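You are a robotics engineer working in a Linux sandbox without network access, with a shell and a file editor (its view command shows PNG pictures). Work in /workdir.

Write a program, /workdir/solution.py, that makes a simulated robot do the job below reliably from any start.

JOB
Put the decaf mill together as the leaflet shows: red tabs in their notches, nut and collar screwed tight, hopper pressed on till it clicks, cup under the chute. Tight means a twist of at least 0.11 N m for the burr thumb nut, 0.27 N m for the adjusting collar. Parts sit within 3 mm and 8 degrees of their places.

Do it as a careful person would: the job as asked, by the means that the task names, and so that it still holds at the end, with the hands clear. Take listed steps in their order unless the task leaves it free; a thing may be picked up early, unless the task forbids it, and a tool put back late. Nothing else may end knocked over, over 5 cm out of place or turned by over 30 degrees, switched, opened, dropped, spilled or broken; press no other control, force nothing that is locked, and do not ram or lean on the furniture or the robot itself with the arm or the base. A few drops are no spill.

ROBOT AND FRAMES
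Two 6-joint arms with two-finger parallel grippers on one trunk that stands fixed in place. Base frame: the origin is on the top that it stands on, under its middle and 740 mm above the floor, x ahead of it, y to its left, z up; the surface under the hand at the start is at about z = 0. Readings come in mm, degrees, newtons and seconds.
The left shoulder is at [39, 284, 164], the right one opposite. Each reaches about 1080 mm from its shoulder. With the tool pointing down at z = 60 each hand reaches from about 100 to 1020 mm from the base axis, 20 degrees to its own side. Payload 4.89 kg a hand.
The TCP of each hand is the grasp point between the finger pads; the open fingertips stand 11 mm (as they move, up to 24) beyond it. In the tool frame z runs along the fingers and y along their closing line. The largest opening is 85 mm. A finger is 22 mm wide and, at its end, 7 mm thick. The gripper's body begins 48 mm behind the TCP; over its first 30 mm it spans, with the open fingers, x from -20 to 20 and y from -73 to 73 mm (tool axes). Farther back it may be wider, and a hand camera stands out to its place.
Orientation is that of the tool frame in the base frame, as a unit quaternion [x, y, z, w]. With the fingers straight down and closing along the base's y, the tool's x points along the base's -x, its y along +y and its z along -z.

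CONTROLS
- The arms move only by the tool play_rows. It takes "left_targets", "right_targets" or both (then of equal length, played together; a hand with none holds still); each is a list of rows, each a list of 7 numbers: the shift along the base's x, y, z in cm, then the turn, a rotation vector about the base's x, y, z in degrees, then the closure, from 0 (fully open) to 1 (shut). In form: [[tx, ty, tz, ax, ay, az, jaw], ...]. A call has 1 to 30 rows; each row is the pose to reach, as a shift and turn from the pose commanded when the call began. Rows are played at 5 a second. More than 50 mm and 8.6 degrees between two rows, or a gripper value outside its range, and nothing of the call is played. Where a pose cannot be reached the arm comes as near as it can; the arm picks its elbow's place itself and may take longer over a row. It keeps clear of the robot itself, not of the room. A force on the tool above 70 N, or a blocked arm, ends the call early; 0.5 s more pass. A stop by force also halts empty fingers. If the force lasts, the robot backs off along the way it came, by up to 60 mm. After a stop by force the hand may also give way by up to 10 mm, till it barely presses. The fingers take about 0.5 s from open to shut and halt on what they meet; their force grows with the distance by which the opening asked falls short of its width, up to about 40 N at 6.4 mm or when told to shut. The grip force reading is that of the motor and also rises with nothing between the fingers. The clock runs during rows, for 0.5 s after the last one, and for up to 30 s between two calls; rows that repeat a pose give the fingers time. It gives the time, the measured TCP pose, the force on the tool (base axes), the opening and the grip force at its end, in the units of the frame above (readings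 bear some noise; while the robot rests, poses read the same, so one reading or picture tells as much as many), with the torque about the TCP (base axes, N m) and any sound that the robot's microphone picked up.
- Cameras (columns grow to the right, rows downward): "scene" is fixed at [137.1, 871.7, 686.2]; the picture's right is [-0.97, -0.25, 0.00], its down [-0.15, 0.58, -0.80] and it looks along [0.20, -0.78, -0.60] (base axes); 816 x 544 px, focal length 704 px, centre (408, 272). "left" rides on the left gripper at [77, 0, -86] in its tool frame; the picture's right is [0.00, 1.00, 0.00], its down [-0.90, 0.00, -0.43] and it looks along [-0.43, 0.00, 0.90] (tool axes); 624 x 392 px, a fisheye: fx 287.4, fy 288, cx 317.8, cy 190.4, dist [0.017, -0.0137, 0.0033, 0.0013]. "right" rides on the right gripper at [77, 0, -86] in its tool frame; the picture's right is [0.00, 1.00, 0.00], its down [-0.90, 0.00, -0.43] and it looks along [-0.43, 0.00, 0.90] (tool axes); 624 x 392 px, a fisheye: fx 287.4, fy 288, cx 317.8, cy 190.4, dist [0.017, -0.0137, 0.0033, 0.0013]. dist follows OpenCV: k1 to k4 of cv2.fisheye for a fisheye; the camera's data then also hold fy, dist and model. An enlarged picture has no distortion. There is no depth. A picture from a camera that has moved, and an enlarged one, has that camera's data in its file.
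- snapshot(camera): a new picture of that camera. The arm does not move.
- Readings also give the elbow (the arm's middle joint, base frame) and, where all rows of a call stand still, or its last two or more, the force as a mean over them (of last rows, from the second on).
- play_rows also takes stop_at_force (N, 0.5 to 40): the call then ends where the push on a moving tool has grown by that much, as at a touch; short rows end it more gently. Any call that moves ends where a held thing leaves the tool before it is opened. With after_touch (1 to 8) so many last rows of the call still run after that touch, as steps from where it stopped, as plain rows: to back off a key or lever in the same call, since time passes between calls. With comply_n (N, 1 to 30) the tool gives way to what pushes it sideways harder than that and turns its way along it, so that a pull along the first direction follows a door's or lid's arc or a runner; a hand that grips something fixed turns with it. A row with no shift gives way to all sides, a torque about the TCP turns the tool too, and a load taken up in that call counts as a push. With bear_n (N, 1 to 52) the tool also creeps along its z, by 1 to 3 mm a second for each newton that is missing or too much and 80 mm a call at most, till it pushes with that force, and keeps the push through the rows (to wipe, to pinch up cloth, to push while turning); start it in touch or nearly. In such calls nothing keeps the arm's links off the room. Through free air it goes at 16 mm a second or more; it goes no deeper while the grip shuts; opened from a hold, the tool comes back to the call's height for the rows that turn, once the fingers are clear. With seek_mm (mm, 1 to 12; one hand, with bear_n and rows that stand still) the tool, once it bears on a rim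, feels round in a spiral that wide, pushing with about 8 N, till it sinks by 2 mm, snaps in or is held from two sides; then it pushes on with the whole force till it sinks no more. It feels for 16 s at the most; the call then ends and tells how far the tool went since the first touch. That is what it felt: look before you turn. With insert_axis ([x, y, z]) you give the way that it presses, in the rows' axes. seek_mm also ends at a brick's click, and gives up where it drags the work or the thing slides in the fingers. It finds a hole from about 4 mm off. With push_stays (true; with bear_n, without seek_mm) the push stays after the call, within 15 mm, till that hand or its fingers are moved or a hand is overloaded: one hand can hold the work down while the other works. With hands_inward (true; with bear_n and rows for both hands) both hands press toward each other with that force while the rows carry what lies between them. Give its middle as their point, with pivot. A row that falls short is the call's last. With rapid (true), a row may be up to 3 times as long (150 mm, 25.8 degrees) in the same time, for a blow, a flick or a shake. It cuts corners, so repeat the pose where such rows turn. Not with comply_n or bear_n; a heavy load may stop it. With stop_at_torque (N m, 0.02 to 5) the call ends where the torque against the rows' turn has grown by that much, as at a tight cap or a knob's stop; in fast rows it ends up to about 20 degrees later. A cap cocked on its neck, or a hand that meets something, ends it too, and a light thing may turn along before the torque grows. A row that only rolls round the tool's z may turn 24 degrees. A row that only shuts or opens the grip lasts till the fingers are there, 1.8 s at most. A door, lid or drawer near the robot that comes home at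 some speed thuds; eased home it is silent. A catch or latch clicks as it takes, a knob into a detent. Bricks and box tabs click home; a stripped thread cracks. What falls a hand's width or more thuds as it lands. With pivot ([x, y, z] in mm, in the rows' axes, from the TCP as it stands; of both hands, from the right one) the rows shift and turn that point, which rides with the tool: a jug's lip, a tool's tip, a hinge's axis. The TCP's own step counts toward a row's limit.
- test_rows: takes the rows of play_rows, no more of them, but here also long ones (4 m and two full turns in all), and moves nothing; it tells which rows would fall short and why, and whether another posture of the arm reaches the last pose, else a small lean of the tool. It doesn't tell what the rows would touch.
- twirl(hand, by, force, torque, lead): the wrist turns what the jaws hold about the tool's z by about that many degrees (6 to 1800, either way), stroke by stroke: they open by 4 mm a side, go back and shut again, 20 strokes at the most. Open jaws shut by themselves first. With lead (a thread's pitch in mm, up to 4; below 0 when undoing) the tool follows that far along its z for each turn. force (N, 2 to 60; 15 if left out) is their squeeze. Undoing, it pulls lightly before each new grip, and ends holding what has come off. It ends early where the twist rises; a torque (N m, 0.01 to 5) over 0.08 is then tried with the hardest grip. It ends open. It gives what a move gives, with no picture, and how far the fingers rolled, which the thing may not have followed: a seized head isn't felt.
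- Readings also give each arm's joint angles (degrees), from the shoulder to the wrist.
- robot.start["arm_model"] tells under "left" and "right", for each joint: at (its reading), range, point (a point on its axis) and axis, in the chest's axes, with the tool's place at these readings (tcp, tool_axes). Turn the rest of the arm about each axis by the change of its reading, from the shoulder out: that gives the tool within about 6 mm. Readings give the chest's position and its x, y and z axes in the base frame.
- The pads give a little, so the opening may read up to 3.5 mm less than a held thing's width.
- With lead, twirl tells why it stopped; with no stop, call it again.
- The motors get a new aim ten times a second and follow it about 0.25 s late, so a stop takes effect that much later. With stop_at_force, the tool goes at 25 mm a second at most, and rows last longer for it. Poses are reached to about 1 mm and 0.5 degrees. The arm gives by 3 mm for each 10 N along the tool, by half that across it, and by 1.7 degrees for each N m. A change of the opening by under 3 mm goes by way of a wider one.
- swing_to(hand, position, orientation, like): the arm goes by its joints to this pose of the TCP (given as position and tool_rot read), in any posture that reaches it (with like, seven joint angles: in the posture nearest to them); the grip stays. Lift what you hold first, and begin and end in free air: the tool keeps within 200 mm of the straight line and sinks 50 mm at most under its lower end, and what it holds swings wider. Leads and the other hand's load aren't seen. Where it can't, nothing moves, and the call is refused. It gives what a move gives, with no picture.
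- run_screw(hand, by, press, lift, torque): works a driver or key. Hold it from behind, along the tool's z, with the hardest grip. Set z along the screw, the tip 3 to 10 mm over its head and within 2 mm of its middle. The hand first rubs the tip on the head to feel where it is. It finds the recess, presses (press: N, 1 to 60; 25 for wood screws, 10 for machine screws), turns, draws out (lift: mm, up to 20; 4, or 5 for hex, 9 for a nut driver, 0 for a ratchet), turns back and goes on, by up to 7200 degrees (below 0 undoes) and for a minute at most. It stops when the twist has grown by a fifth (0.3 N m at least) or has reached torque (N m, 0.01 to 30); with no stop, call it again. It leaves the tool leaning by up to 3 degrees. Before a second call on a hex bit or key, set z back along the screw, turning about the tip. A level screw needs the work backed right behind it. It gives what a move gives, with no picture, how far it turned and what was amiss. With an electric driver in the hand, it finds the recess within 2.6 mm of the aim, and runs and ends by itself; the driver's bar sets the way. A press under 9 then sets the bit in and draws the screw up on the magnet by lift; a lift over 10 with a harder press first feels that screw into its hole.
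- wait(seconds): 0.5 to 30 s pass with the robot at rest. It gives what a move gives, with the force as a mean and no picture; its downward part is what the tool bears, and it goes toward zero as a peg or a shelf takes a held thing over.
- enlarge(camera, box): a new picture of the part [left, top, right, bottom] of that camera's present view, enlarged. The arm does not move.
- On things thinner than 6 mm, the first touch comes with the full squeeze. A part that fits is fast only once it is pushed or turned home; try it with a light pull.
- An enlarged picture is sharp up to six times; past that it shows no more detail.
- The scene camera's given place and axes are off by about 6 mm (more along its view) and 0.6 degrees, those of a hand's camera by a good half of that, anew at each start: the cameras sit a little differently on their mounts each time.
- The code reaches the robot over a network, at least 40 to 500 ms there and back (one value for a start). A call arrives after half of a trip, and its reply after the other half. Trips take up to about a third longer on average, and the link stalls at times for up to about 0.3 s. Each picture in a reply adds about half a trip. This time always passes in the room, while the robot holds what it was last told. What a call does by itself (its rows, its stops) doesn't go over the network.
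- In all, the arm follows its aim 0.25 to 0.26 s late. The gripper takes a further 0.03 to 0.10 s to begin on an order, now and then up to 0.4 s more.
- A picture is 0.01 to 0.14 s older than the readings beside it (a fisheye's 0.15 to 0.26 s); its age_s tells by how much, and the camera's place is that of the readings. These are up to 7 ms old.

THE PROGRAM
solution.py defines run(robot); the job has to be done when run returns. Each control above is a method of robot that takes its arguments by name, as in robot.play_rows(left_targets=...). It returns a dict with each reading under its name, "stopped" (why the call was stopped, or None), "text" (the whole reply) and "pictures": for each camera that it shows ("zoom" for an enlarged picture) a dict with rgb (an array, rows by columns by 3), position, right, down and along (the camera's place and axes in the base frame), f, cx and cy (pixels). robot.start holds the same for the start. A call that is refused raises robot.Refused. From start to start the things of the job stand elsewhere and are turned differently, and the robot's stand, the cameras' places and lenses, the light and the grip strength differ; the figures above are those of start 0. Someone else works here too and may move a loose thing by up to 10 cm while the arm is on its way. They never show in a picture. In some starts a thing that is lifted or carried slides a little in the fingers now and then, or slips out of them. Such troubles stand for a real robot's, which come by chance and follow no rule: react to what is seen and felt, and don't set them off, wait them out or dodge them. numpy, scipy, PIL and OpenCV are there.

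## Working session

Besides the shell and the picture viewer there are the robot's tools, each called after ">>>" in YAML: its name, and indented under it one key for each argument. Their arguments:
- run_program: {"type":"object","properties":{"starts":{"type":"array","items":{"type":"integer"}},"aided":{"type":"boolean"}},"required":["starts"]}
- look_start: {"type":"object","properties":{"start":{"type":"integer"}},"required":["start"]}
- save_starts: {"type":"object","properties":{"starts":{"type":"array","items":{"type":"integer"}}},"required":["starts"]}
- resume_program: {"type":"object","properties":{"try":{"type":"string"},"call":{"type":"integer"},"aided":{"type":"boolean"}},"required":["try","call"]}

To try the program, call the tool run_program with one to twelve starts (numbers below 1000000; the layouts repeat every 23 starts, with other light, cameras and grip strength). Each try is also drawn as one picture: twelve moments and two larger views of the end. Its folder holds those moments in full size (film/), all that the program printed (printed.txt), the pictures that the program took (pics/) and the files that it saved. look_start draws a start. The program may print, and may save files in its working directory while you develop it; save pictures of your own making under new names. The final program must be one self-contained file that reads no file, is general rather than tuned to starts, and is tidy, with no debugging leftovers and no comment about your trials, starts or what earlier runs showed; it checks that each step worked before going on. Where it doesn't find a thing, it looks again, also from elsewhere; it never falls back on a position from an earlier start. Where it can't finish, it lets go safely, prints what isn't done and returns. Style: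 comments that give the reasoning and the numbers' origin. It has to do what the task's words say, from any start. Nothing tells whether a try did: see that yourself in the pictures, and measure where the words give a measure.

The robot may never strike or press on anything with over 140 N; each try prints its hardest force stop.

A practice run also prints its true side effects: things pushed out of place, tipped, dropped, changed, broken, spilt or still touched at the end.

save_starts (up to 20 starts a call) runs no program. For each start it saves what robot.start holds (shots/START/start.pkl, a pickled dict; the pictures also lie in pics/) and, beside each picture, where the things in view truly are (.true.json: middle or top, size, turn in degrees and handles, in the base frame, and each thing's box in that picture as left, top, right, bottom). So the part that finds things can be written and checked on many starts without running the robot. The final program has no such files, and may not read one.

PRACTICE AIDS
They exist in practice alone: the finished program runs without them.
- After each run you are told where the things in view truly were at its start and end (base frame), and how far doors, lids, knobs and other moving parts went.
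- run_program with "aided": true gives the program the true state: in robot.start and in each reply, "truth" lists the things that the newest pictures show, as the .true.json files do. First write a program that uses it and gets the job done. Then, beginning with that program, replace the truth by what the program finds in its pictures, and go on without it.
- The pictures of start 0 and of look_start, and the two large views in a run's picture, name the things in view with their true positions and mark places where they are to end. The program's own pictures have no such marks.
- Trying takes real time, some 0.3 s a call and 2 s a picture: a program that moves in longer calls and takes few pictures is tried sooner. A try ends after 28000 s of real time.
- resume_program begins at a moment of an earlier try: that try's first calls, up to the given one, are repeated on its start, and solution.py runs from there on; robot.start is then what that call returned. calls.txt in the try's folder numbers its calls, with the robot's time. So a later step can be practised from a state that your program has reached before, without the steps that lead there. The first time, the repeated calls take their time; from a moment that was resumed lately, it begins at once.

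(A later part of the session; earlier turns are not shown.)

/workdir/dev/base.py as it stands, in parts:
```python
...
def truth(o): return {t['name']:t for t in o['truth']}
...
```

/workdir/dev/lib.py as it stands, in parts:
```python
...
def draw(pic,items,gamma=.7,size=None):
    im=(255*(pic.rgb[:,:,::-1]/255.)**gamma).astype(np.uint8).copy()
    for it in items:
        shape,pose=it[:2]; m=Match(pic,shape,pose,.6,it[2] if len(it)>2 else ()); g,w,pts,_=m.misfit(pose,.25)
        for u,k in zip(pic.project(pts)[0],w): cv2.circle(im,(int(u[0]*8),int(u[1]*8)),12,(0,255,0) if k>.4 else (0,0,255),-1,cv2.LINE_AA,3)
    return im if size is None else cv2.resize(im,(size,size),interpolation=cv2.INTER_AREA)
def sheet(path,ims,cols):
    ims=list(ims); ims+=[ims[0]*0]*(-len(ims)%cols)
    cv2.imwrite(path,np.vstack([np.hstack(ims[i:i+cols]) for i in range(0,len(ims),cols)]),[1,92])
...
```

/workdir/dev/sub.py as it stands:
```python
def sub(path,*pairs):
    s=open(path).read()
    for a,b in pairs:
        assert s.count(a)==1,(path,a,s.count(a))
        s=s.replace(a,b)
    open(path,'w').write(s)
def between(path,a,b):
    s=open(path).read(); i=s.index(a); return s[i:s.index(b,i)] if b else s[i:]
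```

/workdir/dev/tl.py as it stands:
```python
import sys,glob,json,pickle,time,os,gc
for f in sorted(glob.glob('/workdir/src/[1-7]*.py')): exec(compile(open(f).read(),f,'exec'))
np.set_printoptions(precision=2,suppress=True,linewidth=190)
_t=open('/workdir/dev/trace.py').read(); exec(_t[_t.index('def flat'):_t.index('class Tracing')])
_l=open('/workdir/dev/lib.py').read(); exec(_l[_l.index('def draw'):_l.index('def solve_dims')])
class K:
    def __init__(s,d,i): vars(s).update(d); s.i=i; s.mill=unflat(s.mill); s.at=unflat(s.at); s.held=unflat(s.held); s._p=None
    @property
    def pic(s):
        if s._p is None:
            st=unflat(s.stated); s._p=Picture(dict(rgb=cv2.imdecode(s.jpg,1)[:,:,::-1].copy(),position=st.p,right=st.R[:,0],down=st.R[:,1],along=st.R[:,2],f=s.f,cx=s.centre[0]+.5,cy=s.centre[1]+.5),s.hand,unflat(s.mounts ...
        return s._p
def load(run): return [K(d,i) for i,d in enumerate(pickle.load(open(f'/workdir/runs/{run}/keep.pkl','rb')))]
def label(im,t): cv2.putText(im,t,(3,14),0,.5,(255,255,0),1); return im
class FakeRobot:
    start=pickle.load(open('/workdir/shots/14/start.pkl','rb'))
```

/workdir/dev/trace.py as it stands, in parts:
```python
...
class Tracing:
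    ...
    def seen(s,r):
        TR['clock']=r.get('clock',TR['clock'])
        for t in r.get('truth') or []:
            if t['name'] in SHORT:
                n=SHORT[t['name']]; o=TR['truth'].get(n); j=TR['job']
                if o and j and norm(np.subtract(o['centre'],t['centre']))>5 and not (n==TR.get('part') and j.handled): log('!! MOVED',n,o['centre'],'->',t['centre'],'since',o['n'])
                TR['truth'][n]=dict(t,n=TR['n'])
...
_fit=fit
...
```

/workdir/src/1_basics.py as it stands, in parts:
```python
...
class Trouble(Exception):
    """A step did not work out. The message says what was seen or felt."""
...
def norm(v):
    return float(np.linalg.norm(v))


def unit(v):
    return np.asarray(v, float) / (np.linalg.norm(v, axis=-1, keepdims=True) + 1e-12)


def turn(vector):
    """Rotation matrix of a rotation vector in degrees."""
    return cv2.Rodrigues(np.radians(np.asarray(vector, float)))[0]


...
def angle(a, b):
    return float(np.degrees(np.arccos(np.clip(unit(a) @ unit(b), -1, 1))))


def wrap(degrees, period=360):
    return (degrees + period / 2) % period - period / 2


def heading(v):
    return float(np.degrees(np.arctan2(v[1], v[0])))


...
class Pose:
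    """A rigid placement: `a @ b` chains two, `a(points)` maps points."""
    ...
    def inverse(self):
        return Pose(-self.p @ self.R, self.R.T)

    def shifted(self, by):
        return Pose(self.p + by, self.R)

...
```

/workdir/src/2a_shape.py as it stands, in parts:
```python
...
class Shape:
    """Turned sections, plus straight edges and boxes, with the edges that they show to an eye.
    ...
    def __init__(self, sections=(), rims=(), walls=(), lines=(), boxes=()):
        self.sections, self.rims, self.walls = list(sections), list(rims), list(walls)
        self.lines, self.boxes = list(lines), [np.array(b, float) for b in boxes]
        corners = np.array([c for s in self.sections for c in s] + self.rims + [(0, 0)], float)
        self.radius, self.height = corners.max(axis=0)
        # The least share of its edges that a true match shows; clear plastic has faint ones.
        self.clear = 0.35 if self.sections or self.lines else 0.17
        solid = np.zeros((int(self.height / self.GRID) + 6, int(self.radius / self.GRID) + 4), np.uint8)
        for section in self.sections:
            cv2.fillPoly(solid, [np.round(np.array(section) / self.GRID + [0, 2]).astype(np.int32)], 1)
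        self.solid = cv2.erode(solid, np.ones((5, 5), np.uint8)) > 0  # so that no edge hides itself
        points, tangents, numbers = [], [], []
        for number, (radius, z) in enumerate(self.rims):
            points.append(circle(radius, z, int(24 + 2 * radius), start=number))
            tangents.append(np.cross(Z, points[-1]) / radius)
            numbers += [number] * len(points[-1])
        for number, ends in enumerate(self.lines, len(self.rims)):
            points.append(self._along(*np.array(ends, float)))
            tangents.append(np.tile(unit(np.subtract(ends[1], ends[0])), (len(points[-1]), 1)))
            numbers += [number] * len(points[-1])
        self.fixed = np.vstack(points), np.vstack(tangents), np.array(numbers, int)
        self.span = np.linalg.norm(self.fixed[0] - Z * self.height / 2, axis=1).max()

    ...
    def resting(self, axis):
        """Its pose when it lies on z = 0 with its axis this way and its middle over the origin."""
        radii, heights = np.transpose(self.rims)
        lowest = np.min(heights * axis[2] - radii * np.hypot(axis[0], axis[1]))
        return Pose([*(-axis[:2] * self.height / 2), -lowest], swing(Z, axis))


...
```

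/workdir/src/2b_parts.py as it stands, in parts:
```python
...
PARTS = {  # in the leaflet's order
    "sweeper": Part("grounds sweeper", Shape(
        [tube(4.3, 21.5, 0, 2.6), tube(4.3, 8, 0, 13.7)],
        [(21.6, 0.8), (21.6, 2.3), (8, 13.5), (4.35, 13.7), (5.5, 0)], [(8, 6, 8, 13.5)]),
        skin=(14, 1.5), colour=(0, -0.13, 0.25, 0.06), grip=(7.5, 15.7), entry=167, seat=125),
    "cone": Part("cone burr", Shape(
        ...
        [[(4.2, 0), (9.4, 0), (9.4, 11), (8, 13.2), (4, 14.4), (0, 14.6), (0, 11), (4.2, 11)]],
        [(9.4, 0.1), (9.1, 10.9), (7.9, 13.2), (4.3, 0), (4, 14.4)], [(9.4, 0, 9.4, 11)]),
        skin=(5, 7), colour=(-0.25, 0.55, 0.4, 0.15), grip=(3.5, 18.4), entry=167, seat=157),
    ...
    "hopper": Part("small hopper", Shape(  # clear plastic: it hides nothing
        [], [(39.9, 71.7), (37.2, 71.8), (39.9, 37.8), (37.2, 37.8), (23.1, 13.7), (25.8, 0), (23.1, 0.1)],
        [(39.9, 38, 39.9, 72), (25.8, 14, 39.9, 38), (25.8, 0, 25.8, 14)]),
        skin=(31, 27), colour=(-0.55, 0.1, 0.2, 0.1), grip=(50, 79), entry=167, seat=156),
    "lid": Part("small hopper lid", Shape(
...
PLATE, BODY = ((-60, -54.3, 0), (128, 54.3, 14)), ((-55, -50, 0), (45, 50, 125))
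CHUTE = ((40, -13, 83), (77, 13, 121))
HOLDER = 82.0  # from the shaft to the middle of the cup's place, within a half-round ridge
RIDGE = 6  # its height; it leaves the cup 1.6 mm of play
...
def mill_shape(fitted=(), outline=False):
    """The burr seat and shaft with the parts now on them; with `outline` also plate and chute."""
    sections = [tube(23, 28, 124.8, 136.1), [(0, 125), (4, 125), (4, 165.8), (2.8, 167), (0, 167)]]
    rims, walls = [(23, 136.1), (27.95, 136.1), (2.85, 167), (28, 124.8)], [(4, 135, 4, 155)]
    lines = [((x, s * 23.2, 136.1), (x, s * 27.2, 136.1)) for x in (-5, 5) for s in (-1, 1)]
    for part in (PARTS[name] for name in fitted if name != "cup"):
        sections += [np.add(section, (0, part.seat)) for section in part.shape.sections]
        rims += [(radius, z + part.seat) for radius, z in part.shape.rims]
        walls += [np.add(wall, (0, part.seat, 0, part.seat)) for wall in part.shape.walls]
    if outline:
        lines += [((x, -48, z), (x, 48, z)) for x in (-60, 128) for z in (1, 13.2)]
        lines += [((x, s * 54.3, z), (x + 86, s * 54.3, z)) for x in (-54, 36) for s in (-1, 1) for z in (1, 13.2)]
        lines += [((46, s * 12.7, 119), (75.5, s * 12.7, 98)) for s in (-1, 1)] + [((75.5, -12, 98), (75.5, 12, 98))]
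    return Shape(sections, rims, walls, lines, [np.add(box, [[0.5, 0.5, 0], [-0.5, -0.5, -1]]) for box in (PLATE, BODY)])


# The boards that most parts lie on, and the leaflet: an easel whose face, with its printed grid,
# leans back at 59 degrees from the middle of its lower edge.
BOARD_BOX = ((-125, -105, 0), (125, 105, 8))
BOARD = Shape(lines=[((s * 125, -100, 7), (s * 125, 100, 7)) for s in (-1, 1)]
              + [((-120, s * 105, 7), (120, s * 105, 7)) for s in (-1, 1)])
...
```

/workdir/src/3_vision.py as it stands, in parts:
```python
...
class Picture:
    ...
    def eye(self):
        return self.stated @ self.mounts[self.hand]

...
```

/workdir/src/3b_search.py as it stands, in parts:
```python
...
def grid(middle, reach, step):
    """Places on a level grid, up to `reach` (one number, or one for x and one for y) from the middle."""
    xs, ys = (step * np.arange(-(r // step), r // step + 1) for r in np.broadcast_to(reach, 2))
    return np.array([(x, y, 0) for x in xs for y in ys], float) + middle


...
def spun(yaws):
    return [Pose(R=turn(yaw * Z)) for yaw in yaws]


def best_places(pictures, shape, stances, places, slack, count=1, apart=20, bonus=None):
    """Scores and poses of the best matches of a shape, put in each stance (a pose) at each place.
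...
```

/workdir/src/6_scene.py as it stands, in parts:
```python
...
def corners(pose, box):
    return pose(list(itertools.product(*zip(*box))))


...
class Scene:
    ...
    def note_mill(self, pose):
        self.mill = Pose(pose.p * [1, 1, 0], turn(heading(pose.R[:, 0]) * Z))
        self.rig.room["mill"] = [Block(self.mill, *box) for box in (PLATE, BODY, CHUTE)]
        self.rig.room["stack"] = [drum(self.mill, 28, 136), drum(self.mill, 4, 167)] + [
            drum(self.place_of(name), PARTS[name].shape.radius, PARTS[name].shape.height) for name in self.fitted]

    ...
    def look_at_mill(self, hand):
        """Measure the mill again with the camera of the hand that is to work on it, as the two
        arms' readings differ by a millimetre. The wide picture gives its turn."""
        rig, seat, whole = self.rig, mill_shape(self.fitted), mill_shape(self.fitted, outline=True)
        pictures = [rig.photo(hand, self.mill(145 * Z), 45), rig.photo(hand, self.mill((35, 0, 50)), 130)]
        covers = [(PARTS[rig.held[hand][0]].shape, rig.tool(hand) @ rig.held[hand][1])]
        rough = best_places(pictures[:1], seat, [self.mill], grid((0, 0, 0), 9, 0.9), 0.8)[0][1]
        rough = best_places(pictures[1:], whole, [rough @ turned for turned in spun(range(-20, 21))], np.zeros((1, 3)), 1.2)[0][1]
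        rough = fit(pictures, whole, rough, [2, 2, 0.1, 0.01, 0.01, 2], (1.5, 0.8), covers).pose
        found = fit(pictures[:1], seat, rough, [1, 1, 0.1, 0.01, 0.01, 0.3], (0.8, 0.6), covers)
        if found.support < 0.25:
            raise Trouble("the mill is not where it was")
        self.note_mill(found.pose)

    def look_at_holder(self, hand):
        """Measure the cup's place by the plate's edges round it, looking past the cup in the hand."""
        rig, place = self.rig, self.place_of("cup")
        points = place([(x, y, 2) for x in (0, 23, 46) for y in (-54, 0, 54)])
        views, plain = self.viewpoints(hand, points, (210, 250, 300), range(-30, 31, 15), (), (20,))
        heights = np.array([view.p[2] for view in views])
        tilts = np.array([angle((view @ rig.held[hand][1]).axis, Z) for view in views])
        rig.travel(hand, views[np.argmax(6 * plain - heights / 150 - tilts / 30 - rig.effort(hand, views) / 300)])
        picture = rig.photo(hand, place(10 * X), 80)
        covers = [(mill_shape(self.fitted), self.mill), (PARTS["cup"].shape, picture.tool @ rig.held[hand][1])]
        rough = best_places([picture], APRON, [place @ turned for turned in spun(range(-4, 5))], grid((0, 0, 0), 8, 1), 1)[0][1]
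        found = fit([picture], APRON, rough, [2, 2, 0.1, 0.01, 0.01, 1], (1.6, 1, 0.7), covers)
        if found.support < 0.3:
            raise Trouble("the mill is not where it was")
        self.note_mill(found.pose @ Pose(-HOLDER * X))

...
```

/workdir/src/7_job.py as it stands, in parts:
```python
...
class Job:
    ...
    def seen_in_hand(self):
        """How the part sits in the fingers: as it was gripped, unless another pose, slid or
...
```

```bash
cd /workdir && cat > /tmp/e4.py <<'EOF'
import sys; sys.path.insert(0,'/workdir/dev')
from sub import *
S='/workdir/src/'
sub(S+'2b_parts.py',
("(7.9, 13.2), (4.3, 0), (4, 14.4)]","(7.9, 13.2), (4.3, 0)]"),
("(37.2, 71.8), (39.9, 37.8), (37.2, 37.8), (23.1, 13.7), (25.8, 0), (23.1, 0.1)]","(37.1, 71.6), (39.9, 37.8), (37.1, 37.8), (23.1, 13.7), (25.8, 0), (23.1, 0.3)]"),
("grip=(50, 79)","grip=(50, 79.5)"))
sub(S+'2a_shape.py',
("""        corners = np.array([c for s in self.sections for c in s] + self.rims + [(0, 0)], float)
        self.radius, self.height = corners.max(axis=0)
""","""        self.corners = np.array([c for s in self.sections for c in s] + self.rims or [(0, 0)], float)
        self.radius, self.height = self.corners.max(axis=0)
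"""),
("radii, heights = np.transpose(self.rims)","radii, heights = self.corners.T"))
EOF
python3 /tmp/e4.py; cat > dev/ih.py <<'EOF'
# in-hand estimates against the truth: ih.py runs_glob part...
exec(open('/workdir/dev/tl.py').read())
names=sys.argv[2:]
class R:
    def photo(s,*a): return s.k.pic
    def tool(s,h): return s.k.pic.tool
    def gap(s,h): return s.k.gap
E={}
for run in sorted(glob.glob('/workdir/runs/'+sys.argv[1])):
    run=os.path.basename(run); job=Job.__new__(Job); job.rig=rig=R()
    for k in load(run):
        if not k.held or k.held[0] not in names or not(k.why=='take' or 'look_in_hand' in k.why): continue
        rig.k=k; job.hand=k.hand; rig.held={k.hand:k.held}; name,held=k.held; part=PARTS[name]; tool=k.pic.tool
        try: seen=job.seen_in_hand()
        except Trouble as e: print(run,k.n,e); continue
        t=k.truth[name]
        err=lambda h:((tool@h)(part.middle)-t['centre'])@tool.R
        if k.why=='take':
            ray=unit(held(part.middle)-(tool.inverse()(k.pic.eye.p))); mj=ray*np.clip((seen.p-held.p)@ray,-2.5,2.5)
        else:
            E.setdefault(name,[]).append([err(held),err(seen),err(seen.shifted(-mj))])
            if len(names)==1 or norm(err(seen.shifted(-mj)))>1.8: print(run,k.n,name,'grasp',err(held),'seen',err(seen),'corrected',err(seen.shifted(-mj)),'tilt %.1f'%angle((tool@seen).axis,Z),t['tilt'])
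        k._p=None
for n,e in E.items(): e=np.array(e); print(n,len(e),'rms grasp/seen/corrected',*np.sqrt((e**2).mean(0)),'mean seen',e[:,1].mean(0))
EOF
python3 dev/ih.py '02[89]_*' hopper; python3 dev/ih.py '02[89]_*' sweeper cone nut ring collar seal lid cup
```

```text
028_start11 398 hopper grasp [-0.36  0.03  0.85] seen [-0.5   0.11  0.75] corrected [-0.48  0.11  0.72] tilt 0.1 0
028_start13 349 hopper grasp [ 0.11 -0.14  0.05] seen [ 0.22 -0.09  0.93] corrected [ 0.68 -0.07  0.32] tilt 0.4 0
028_start2 487 hopper grasp [-0.48  0.11  0.75] seen [-0.3   0.07 -0.14] corrected [-0.74  0.07  0.51] tilt 0.3 0
028_start7 348 hopper grasp [-0.28 -0.41  0.25] seen [-0.09 -0.39  0.54] corrected [ 0.11 -0.39  0.24] tilt 0.5 1
029_start54 517 hopper grasp [ 0.37 -0.33  0.63] seen [ 0.46 -0.36 -0.11] corrected [ 0.22 -0.36  0.27] tilt 0.3 0
029_start55 339 hopper grasp [-0.01 -0.06 -0.15] seen [-0.08  0.03 -0.78] corrected [-0.39  0.04 -0.32] tilt 0.3 0
029_start56 432 hopper grasp [ 0.56 -0.18  0.35] seen [ 0.56 -0.27 -0.5 ] corrected [ 0.3  -0.25 -0.11] tilt 0.5 0
029_start58 344 hopper grasp [ 0.29 -0.6   0.09] seen [-0.17 -0.28  0.22] corrected [ 0.14 -0.28 -0.22] tilt 0.7 1
029_start61 354 hopper grasp [ 0.21  0.21 -1.55] seen [0.13 0.23 0.91] corrected [0.23 0.23 0.76] tilt 0.1 0
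029_start62 358 hopper grasp [-0.14 -0.4   0.25] seen [-0.16 -0.5   0.92] corrected [ 0.19 -0.51  0.42] tilt 0.3 0
029_start63 469 hopper grasp [ 4.46  0.76 -4.74] seen [0.2  0.11 0.24] corrected [0.18 0.11 0.28] tilt 8.5 8
029_start64 430 hopper grasp [-0.44  0.35  0.65] seen [0.16 0.24 1.12] corrected [0.17 0.24 1.11] tilt 0.4 0
029_start65 601 hopper grasp [ 0.01  0.39 -0.15] seen [ 0.14  0.48 -0.57] corrected [-0.05  0.48 -0.28] tilt 0.1 0
029_start67 347 hopper grasp [ 0.77 -0.32  0.85] seen [ 0.66 -0.04  1.42] corrected [ 0.95 -0.03  0.99] tilt 0.5 0
hopper 14 rms grasp/seen/corrected [1.25 0.36 1.41] [0.33 0.28 0.75] [0.43 0.28 0.55] mean seen [ 0.09 -0.05  0.35]
028_start11 97 sweeper grasp [ 0.02 -0.19  0.15] seen [-1.41 -0.35  1.62] corrected [-1.27 -0.34  1.4 ] tilt 0.5 0
029_start58 98 sweeper grasp [ 0.12 -0.21  0.35] seen [-1.4  -0.14  1.6 ] corrected [-1.5  -0.14  1.76] tilt 0.6 0
029_start63 96 sweeper grasp [-0.04  0.51 -0.04] seen [-1.33  0.3   0.52] corrected [-1.71  0.29  1.15] tilt 0.6 0
sweeper 14 rms grasp/seen/corrected [0.46 0.31 0.4 ] [0.81 0.39 0.95] [0.91 0.39 0.86] mean seen [-0.54 -0.08  0.63]
cone 14 rms grasp/seen/corrected [0.54 0.3  1.2 ] [0.53 0.31 0.79] [0.64 0.31 0.52] mean seen [ 0.08 -0.11  0.35]
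nut 14 rms grasp/seen/corrected [0.24 0.27 0.38] [0.54 0.33 1.01] [0.51 0.33 0.73] mean seen [-0.46  0.01  0.72]
ring 14 rms grasp/seen/corrected [0.31 0.31 0.8 ] [0.39 0.25 0.74] [0.39 0.25 0.39] mean seen [ 0.24  0.03 -0.29]
collar 14 rms grasp/seen/corrected [0.41 0.31 0.31] [0.4  0.39 0.66] [0.48 0.39 0.36] mean seen [ 0.13  0.04 -0.36]
seal 14 rms grasp/seen/corrected [0.32 0.25 0.35] [0.29 0.26 0.49] [0.41 0.26 0.26] mean seen [-0.16  0.01  0.02]
lid 14 rms grasp/seen/corrected [0.4  0.21 0.9 ] [0.54 0.25 1.25] [0.47 0.26 0.67] mean seen [-0.41 -0.    1.04]
cup 30 rms grasp/seen/corrected [0.65 0.3  0.4 ] [0.4  0.32 0.66] [0.53 0.32 0.4 ] mean seen [-0.19  0.02  0.34]
```

```bash
cd /workdir && cat > /tmp/b4.py <<'EOF'
exec(open('/workdir/dev/tl.py').read())
ims=[]
for run,part in [('029_start63','hopper'),('029_start67','hopper'),('028_start2','hopper'),('029_start58','hopper'),('029_start58','lid'),('028_start13','lid')]:
    ks=[k for k in load(run) if k.part==part and 'look_at_mill' in k.why]
    k=ks[0]; sh=mill_shape(k.fitted); print(run,part,k.mill.p,k.truth['mill']['centre'],k.mill([34,0,0]))
    ims.append(label(draw(k.pic,[(sh,k.mill,[(PARTS[part].shape,k.pic.tool@k.held[1])])],size=500),run))
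sheet('/workdir/view/a.jpg',ims,3)
EOF
python3 /tmp/b4.py
```

```text
029_start63 hopper [319.25  -6.02   0.  ] [286.0, 1.0, 84.0] [285.85   0.35   0.  ]
029_start67 hopper [373.53  10.41   0.  ] [340.0, 10.0, 84.0] [339.54  10.77   0.  ]
028_start2 hopper [378.37 -40.2   -0.  ] [345.0, -39.0, 84.0] [344.41 -38.73   0.  ]
029_start58 hopper [240.85  -7.25   0.  ] [274.0, -3.0, 84.0] [274.54  -2.71   0.  ]
029_start58 lid [240.71  -7.09   0.  ] [274.0, -3.0, 84.0] [274.46  -2.96   0.  ]
028_start13 lid [425.18 -65.76   0.  ] [460.0, -67.0, 84.0] [459.16 -66.72   0.  ]
```

View /workdir/view/a.jpg

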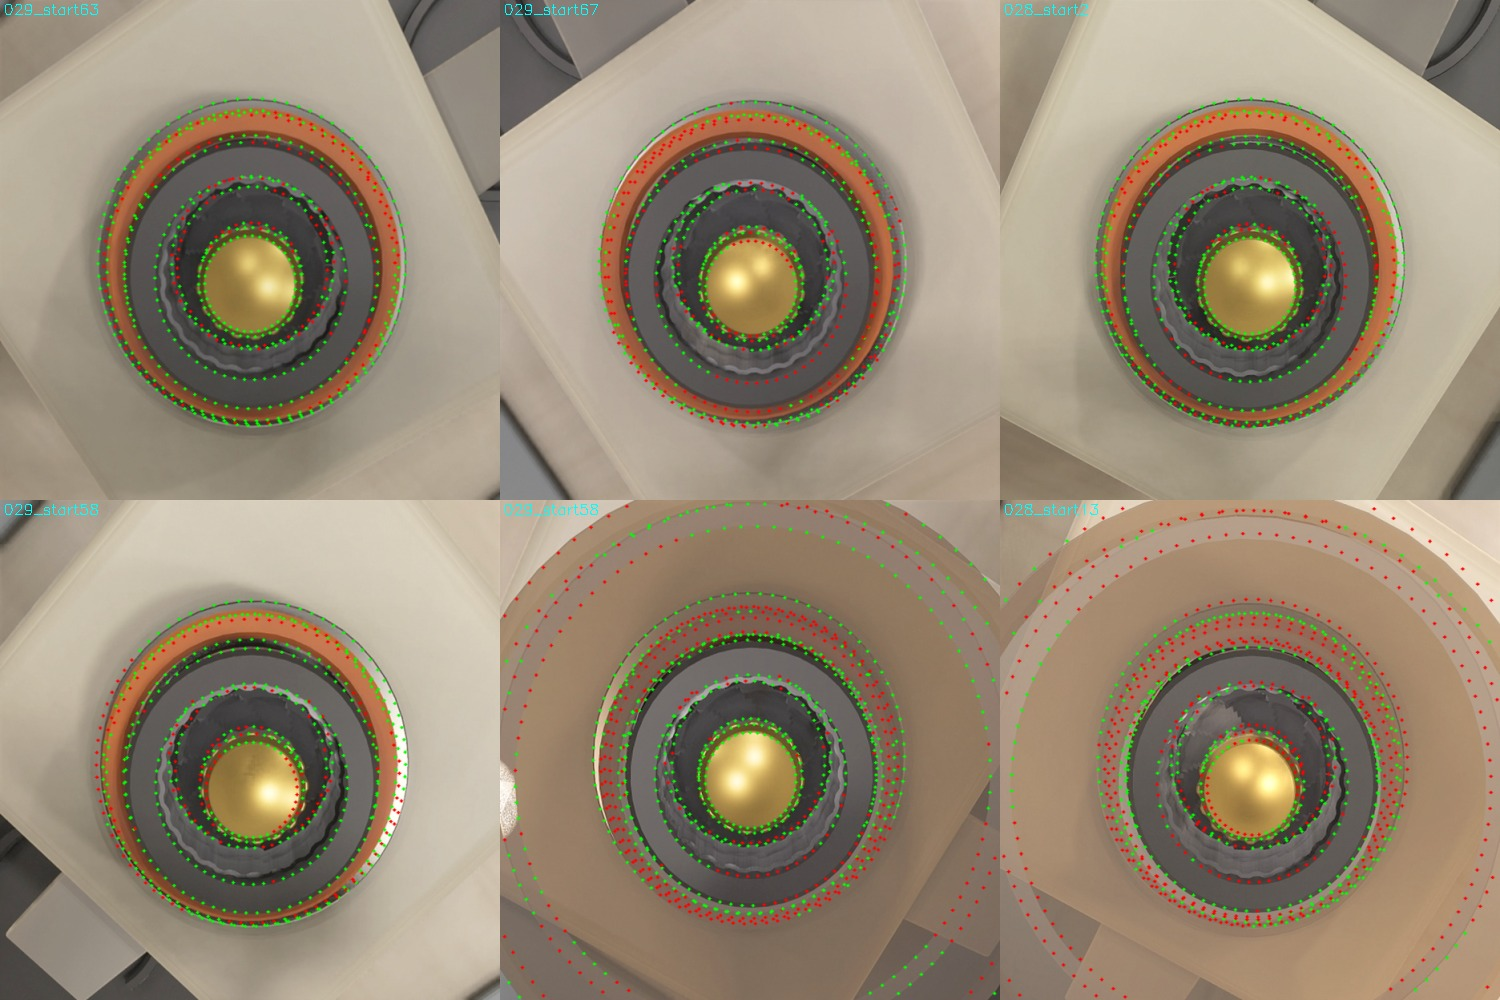

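```bash
cd /workdir && cat > /tmp/e5.py <<'EOF'
import sys; sys.path.insert(0,'/workdir/dev')
from sub import *
S='/workdir/src/'
sub(S+'6_scene.py',
(between(S+'6_scene.py',"        rough = best_places(pictures[:1], seat, [self.mill]","    def look_at_holder"),
'''        # Its many circles match in several places a millimetre or two apart, so try more than one.
        rough = [self.mill] + [pose for _, pose in best_places(pictures[:1], seat, [self.mill], grid((0, 0, 0), 9, 0.7), 0.6, 3, 1.3)]
        found = max((fit(pictures[:1], seat, pose, [1, 1, 0.1, 0.01, 0.01, 0.01], (1, 0.6), covers) for pose in rough),
                    key=lambda match: match.support)
        if found.support < 0.3:
            raise Trouble("the mill is not where it was")
        turned = best_places(pictures[1:], whole, [found.pose @ turned for turned in spun(range(-20, 21))], np.zeros((1, 3)), 1.2)[0][1]
        self.note_mill(fit(pictures, whole, turned, [0.01, 0.01, 0.01, 0.01, 0.01, 2], (1.5, 0.8), covers).pose)

'''))
EOF
python3 /tmp/e5.py; cat > dev/lm.py <<'EOF'
exec(open('/workdir/dev/tl.py').read())
class R:
    room={}
    def photo(s,*a): return s.ks.pop(0).pic
    def tool(s,h): return s.t
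E={}; rng=np.random.default_rng(0); _fit=fit; SUP=[]
def fit(*a,**k):
    r=_fit(*a,**k); SUP.append(r.support); return r
for run in sorted(glob.glob('/workdir/runs/'+sys.argv[1])):
    run=os.path.basename(run); sc=Scene.__new__(Scene); sc.rig=rig=R()
    ks=[k for k in load(run) if 'look_at_mill' in k.why]
    for a,b in zip(ks[::2],ks[1::2]):
        rig.ks=[a,b]; rig.t=a.pic.tool; rig.held={a.hand:a.held}; sc.fitted=a.fitted; t=a.truth['mill']
        sc.mill=a.mill@Pose([*rng.normal(0,2.5,2),0],turn(rng.normal(0,2)*Z)); SUP.clear()
        try: sc.look_at_mill(a.hand)
        except Trouble as e: print(run,a.n,e); continue
        e=[*(sc.mill([34,0,0])-t['centre'])[:2],wrap(heading(sc.mill.R[:,0])-t['yaw']+90),max(SUP[:-1])]; E.setdefault(a.part,[]).append(e)
        if norm(e[:2])>1.3 or abs(e[2])>1.1: print(run,a.n,a.part,np.array(e),np.array(SUP))
        a._p=b._p=None
for n,e in E.items(): e=np.array(e); print(n,len(e),'rms',np.sqrt((e**2).mean(0)),'min sup %.2f'%e[:,3].min())
EOF
python3 dev/lm.py '02[89]_*'
```

```text
028_start11 430 lid [  0.2    6.57 -10.69   0.55] [0.25 0.55 0.34 0.36 0.47]
028_start13 379 lid [-0.26 -2.15 -3.55  0.51] [0.26 0.51 0.32 0.34 0.45]
028_start2 517 lid [  1.36 -12.51  21.44   0.5 ] [0.22 0.5  0.33 0.35 0.44]
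029_start54 472 seal [  1.59  11.38 -19.73   0.66] [0.66 0.66 0.46 0.55 0.55]
029_start56 392 seal [  1.65  11.81 -20.27   0.7 ] [0.29 0.7  0.44 0.56 0.56]
029_start58 376 lid [-0.41  4.89  8.34  0.51] [0.21 0.5  0.51 0.37 0.44]
029_start61 92 sweeper [  0.95   6.67 -12.24   0.52] [0.23 0.52 0.42 0.28 0.43]
029_start61 269 collar [  0.41   7.99 -13.94   0.66] [0.34 0.66 0.59 0.41 0.57]
029_start63 427 seal [  2.68   7.8  -14.86   0.66] [0.28 0.66 0.45 0.28 0.51]
029_start64 387 seal [  0.17  12.38 -21.     0.7 ] [0.24 0.7  0.49 0.46 0.56]
sweeper 14 rms [0.4  1.81 3.29 0.71] min sup 0.52
cone 14 rms [0.33 0.4  0.36 0.61] min sup 0.54
nut 14 rms [0.28 0.4  0.38 0.61] min sup 0.55
ring 14 rms [0.23 0.34 0.31 0.61] min sup 0.56
collar 14 rms [0.53 2.17 3.74 0.67] min sup 0.60
seal 14 rms [ 1.04  5.88 10.23  0.65] min sup 0.40
hopper 14 rms [0.53 0.44 0.38 0.62] min sup 0.56
lid 14 rms [0.54 4.05 6.86 0.5 ] min sup 0.45
```

```bash
cd /workdir && cat > /tmp/e6.py <<'EOF'
import sys; sys.path.insert(0,'/workdir/dev')
from sub import *
S='/workdir/src/'
sub(S+'2b_parts.py',
(between(S+'2b_parts.py',"    if outline:\n","\n\n\n# The boards"),
"""    return Shape(sections, rims, walls, lines + OUTLINE.lines * outline, OUTLINE.boxes)"""),
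("HOLDER = 82.0","""OUTLINE = Shape(  # the edges of plate and chute; those of the body are rounded
    lines=[((x, -48, z), (x, 48, z)) for x in (-60, 128) for z in (1, 13.2)]
    + [((x, s * 54.3, z), (x + 86, s * 54.3, z)) for x in (-54, 36) for s in (-1, 1) for z in (1, 13.2)]
    + [((46, s * 12.7, 119), (75.5, s * 12.7, 98)) for s in (-1, 1)] + [((75.5, -12, 98), (75.5, 12, 98))],
    boxes=[np.add(box, [[0.5, 0.5, 0], [-0.5, -0.5, -1]]) for box in (PLATE, BODY)])
HOLDER = 82.0"""))
sub(S+'6_scene.py',
(between(S+'6_scene.py',"        turned = best_places(pictures[1:], whole,","    def look_at_holder"),
'''        turns = [fit(pictures[1:], OUTLINE, found.pose @ turned, [0.01] * 5 + [3], (3, 1.5, 0.8), covers)
                 for turned in spun((0, -3, 3, -7, 7))]
        best = max(turns, key=lambda match: match.support)
        self.note_mill(best.pose if best.support > 0.4 else found.pose)

'''),
("rig, seat, whole = self.rig, mill_shape(self.fitted), mill_shape(self.fitted, outline=True)","rig, seat = self.rig, mill_shape(self.fitted)"))
EOF
python3 /tmp/e6.py; sed -i 's/max(SUP\[:-1\])\]/max(SUP[:-5]),max(SUP[-5:])]/; s/%e\[:,3\].min())/%e[:,3].min(),np.sort(e[:,4])[:4])/' dev/lm.py; python3 dev/lm.py '02[89]_*'
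```

```text
028_start7 381 lid [ 0.19 -1.12  1.95  0.53  0.37] [0.36 0.53 0.35 0.29 0.37 0.37 0.11 0.14 0.14]
029_start54 127 cone [ 0.11 -0.95  2.17  0.63  0.35] [0.23 0.63 0.63 0.49 0.35 0.35 0.16 0.08 0.05]
029_start54 285 ring [-0.07 -1.02  1.39  0.65  0.39] [0.23 0.65 0.49 0.43 0.39 0.39 0.1  0.12 0.05]
029_start54 513 hopper [-0.56 -2.3   3.06  0.62  0.35] [0.33 0.62 0.46 0.53 0.3  0.35 0.08 0.18 0.12]
029_start54 547 lid [-0.15 -1.41  2.11  0.51  0.38] [0.26 0.51 0.43 0.34 0.38 0.37 0.17 0.11 0.1 ]
029_start56 131 sweeper [ 0.54  1.93 -3.35  0.78  0.38] [0.33 0.78 0.32 0.39 0.28 0.07 0.38 0.12 0.18]
029_start56 267 nut [ 0.34  0.89 -1.12  0.66  0.39] [0.65 0.66 0.38 0.62 0.39 0.08 0.39 0.14 0.12]
029_start56 348 collar [ 0.45  0.72 -2.12  0.69  0.37] [0.63 0.69 0.61 0.59 0.37 0.09 0.37 0.13 0.19]
029_start56 462 lid [-0.04  1.77 -2.96  0.53  0.31] [0.53 0.53 0.49 0.36 0.31 0.08 0.31 0.13 0.17]
029_start58 340 hopper [0.31 0.87 1.39 0.63 0.39] [0.32 0.63 0.49 0.51 0.39 0.39 0.16 0.12 0.09]
029_start61 133 cone [  1.14   7.46 -13.4    0.55   0.1 ] [0.18 0.55 0.4  0.44 0.09 0.04 0.1  0.06 0.05]
029_start61 350 hopper [-0.42  1.27 -2.17  0.63  0.39] [0.27 0.63 0.53 0.58 0.39 0.18 0.39 0.1  0.1 ]
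029_start62 92 sweeper [-0.55  0.64 -1.89  0.78  0.39] [0.35 0.78 0.37 0.37 0.39 0.13 0.39 0.08 0.05]
029_start62 177 nut [-0.34  0.11 -1.25  0.65  0.39] [0.3  0.65 0.65 0.31 0.39 0.14 0.39 0.11 0.05]
029_start62 393 lid [ 0.12  0.65 -2.36  0.48  0.39] [0.19 0.48 0.33 0.28 0.39 0.15 0.39 0.1  0.05]
029_start63 282 nut [ 0.47  0.73 -1.38  0.61  0.4 ] [0.22 0.61 0.53 0.37 0.4  0.06 0.4  0.11 0.17]
029_start63 381 collar [-0.42 -1.41  2.01  0.64  0.38] [0.27 0.64 0.62 0.37 0.38 0.37 0.15 0.19 0.12]
029_start64 176 cone [ 0.08  0.84 -1.74  0.62  0.34] [0.23 0.62 0.35 0.36 0.33 0.07 0.34 0.11 0.16]
029_start64 217 nut [ 0.11  0.65 -1.65  0.57  0.4 ] [0.23 0.57 0.31 0.34 0.37 0.07 0.4  0.11 0.17]
029_start64 463 lid [-0.55  1.3  -2.35  0.51  0.33] [0.27 0.51 0.33 0.35 0.33 0.08 0.33 0.12 0.15]
029_start65 174 cone [-0.66  0.98  1.69  0.63  0.32] [0.22 0.63 0.63 0.35 0.32 0.31 0.13 0.12 0.06]
029_start65 633 lid [-1.08 -0.97 -1.49  0.45  0.37] [0.29 0.45 0.38 0.3  0.37 0.13 0.37 0.07 0.08]
sweeper 14 rms [0.32 0.64 1.09 0.71 0.44] min sup 0.52 [0.   0.38 0.39 0.41]
cone 14 rms [0.45 2.08 3.7  0.61 0.43] min sup 0.54 [0.1  0.32 0.34 0.35]
nut 14 rms [0.28 0.54 0.81 0.61 0.44] min sup 0.55 [0.31 0.39 0.39 0.39]
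ring 14 rms [0.23 0.42 0.5  0.61 0.47] min sup 0.56 [0.39 0.41 0.42 0.43]
collar 14 rms [0.55 0.57 0.87 0.67 0.44] min sup 0.60 [0.37 0.38 0.4  0.41]
seal 14 rms [0.46 0.31 0.47 0.65 0.44] min sup 0.40 [0.38 0.4  0.4  0.41]
hopper 14 rms [0.53 0.82 1.11 0.62 0.44] min sup 0.56 [0.31 0.35 0.39 0.39]
lid 14 rms [0.44 0.87 1.5  0.5  0.4 ] min sup 0.45 [0.31 0.33 0.37 0.37]
```

```bash
cd /workdir; ls; ls src dev; wc -l src/*
```

```text
__pycache__
dev
pics
runs
shots
solution.py
src
src_v1
start0
view
dev:
base.py
build.sh
c1.py
c2.py
c3.py
c4.py
c5.py
c6.py
c7.py
cov.py
d0.py
d1.py
d2.py
d3.py
d4.py
d5.py
d6.py
d7.py
e0.py
e1.py
e2.py
e3.py
e4.py
e5.py
e6.py
e7.py
e8.py
g1.py
g2.py
h1.py
h2.py
harness.py
ho.py
ih.py
j1.py
k1.py
layouts0.pkl
layouts1.pkl
lib.py
lm.py
m1.py
m14.pkl
m2.py
m3.py
mem.py
mounts020.pkl
ortho.py
p1.py
p2.py
p3.py
p4.py
prof.py
r1.py
r2.py
r3.py
rec.py
s1.py
sheet.py
sl.sh
sub.py
sum.py
t1.py
t2.py
t3.py
t4.py
t5.py
t6.py
tile.py
tl.py
trace.py

src:
1_basics.py
2a_shape.py
2b_parts.py
3_vision.py
3b_search.py
4_kinematics.py
5_rig.py
6_scene.py
7_job.py
    99 src/1_basics.py
   103 src/2a_shape.py
   100 src/2b_parts.py
   191 src/3_vision.py
   101 src/3b_search.py
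   131 src/4_kinematics.py
   308 src/5_rig.py
   398 src/6_scene.py
   485 src/7_job.py
  1916 total
```

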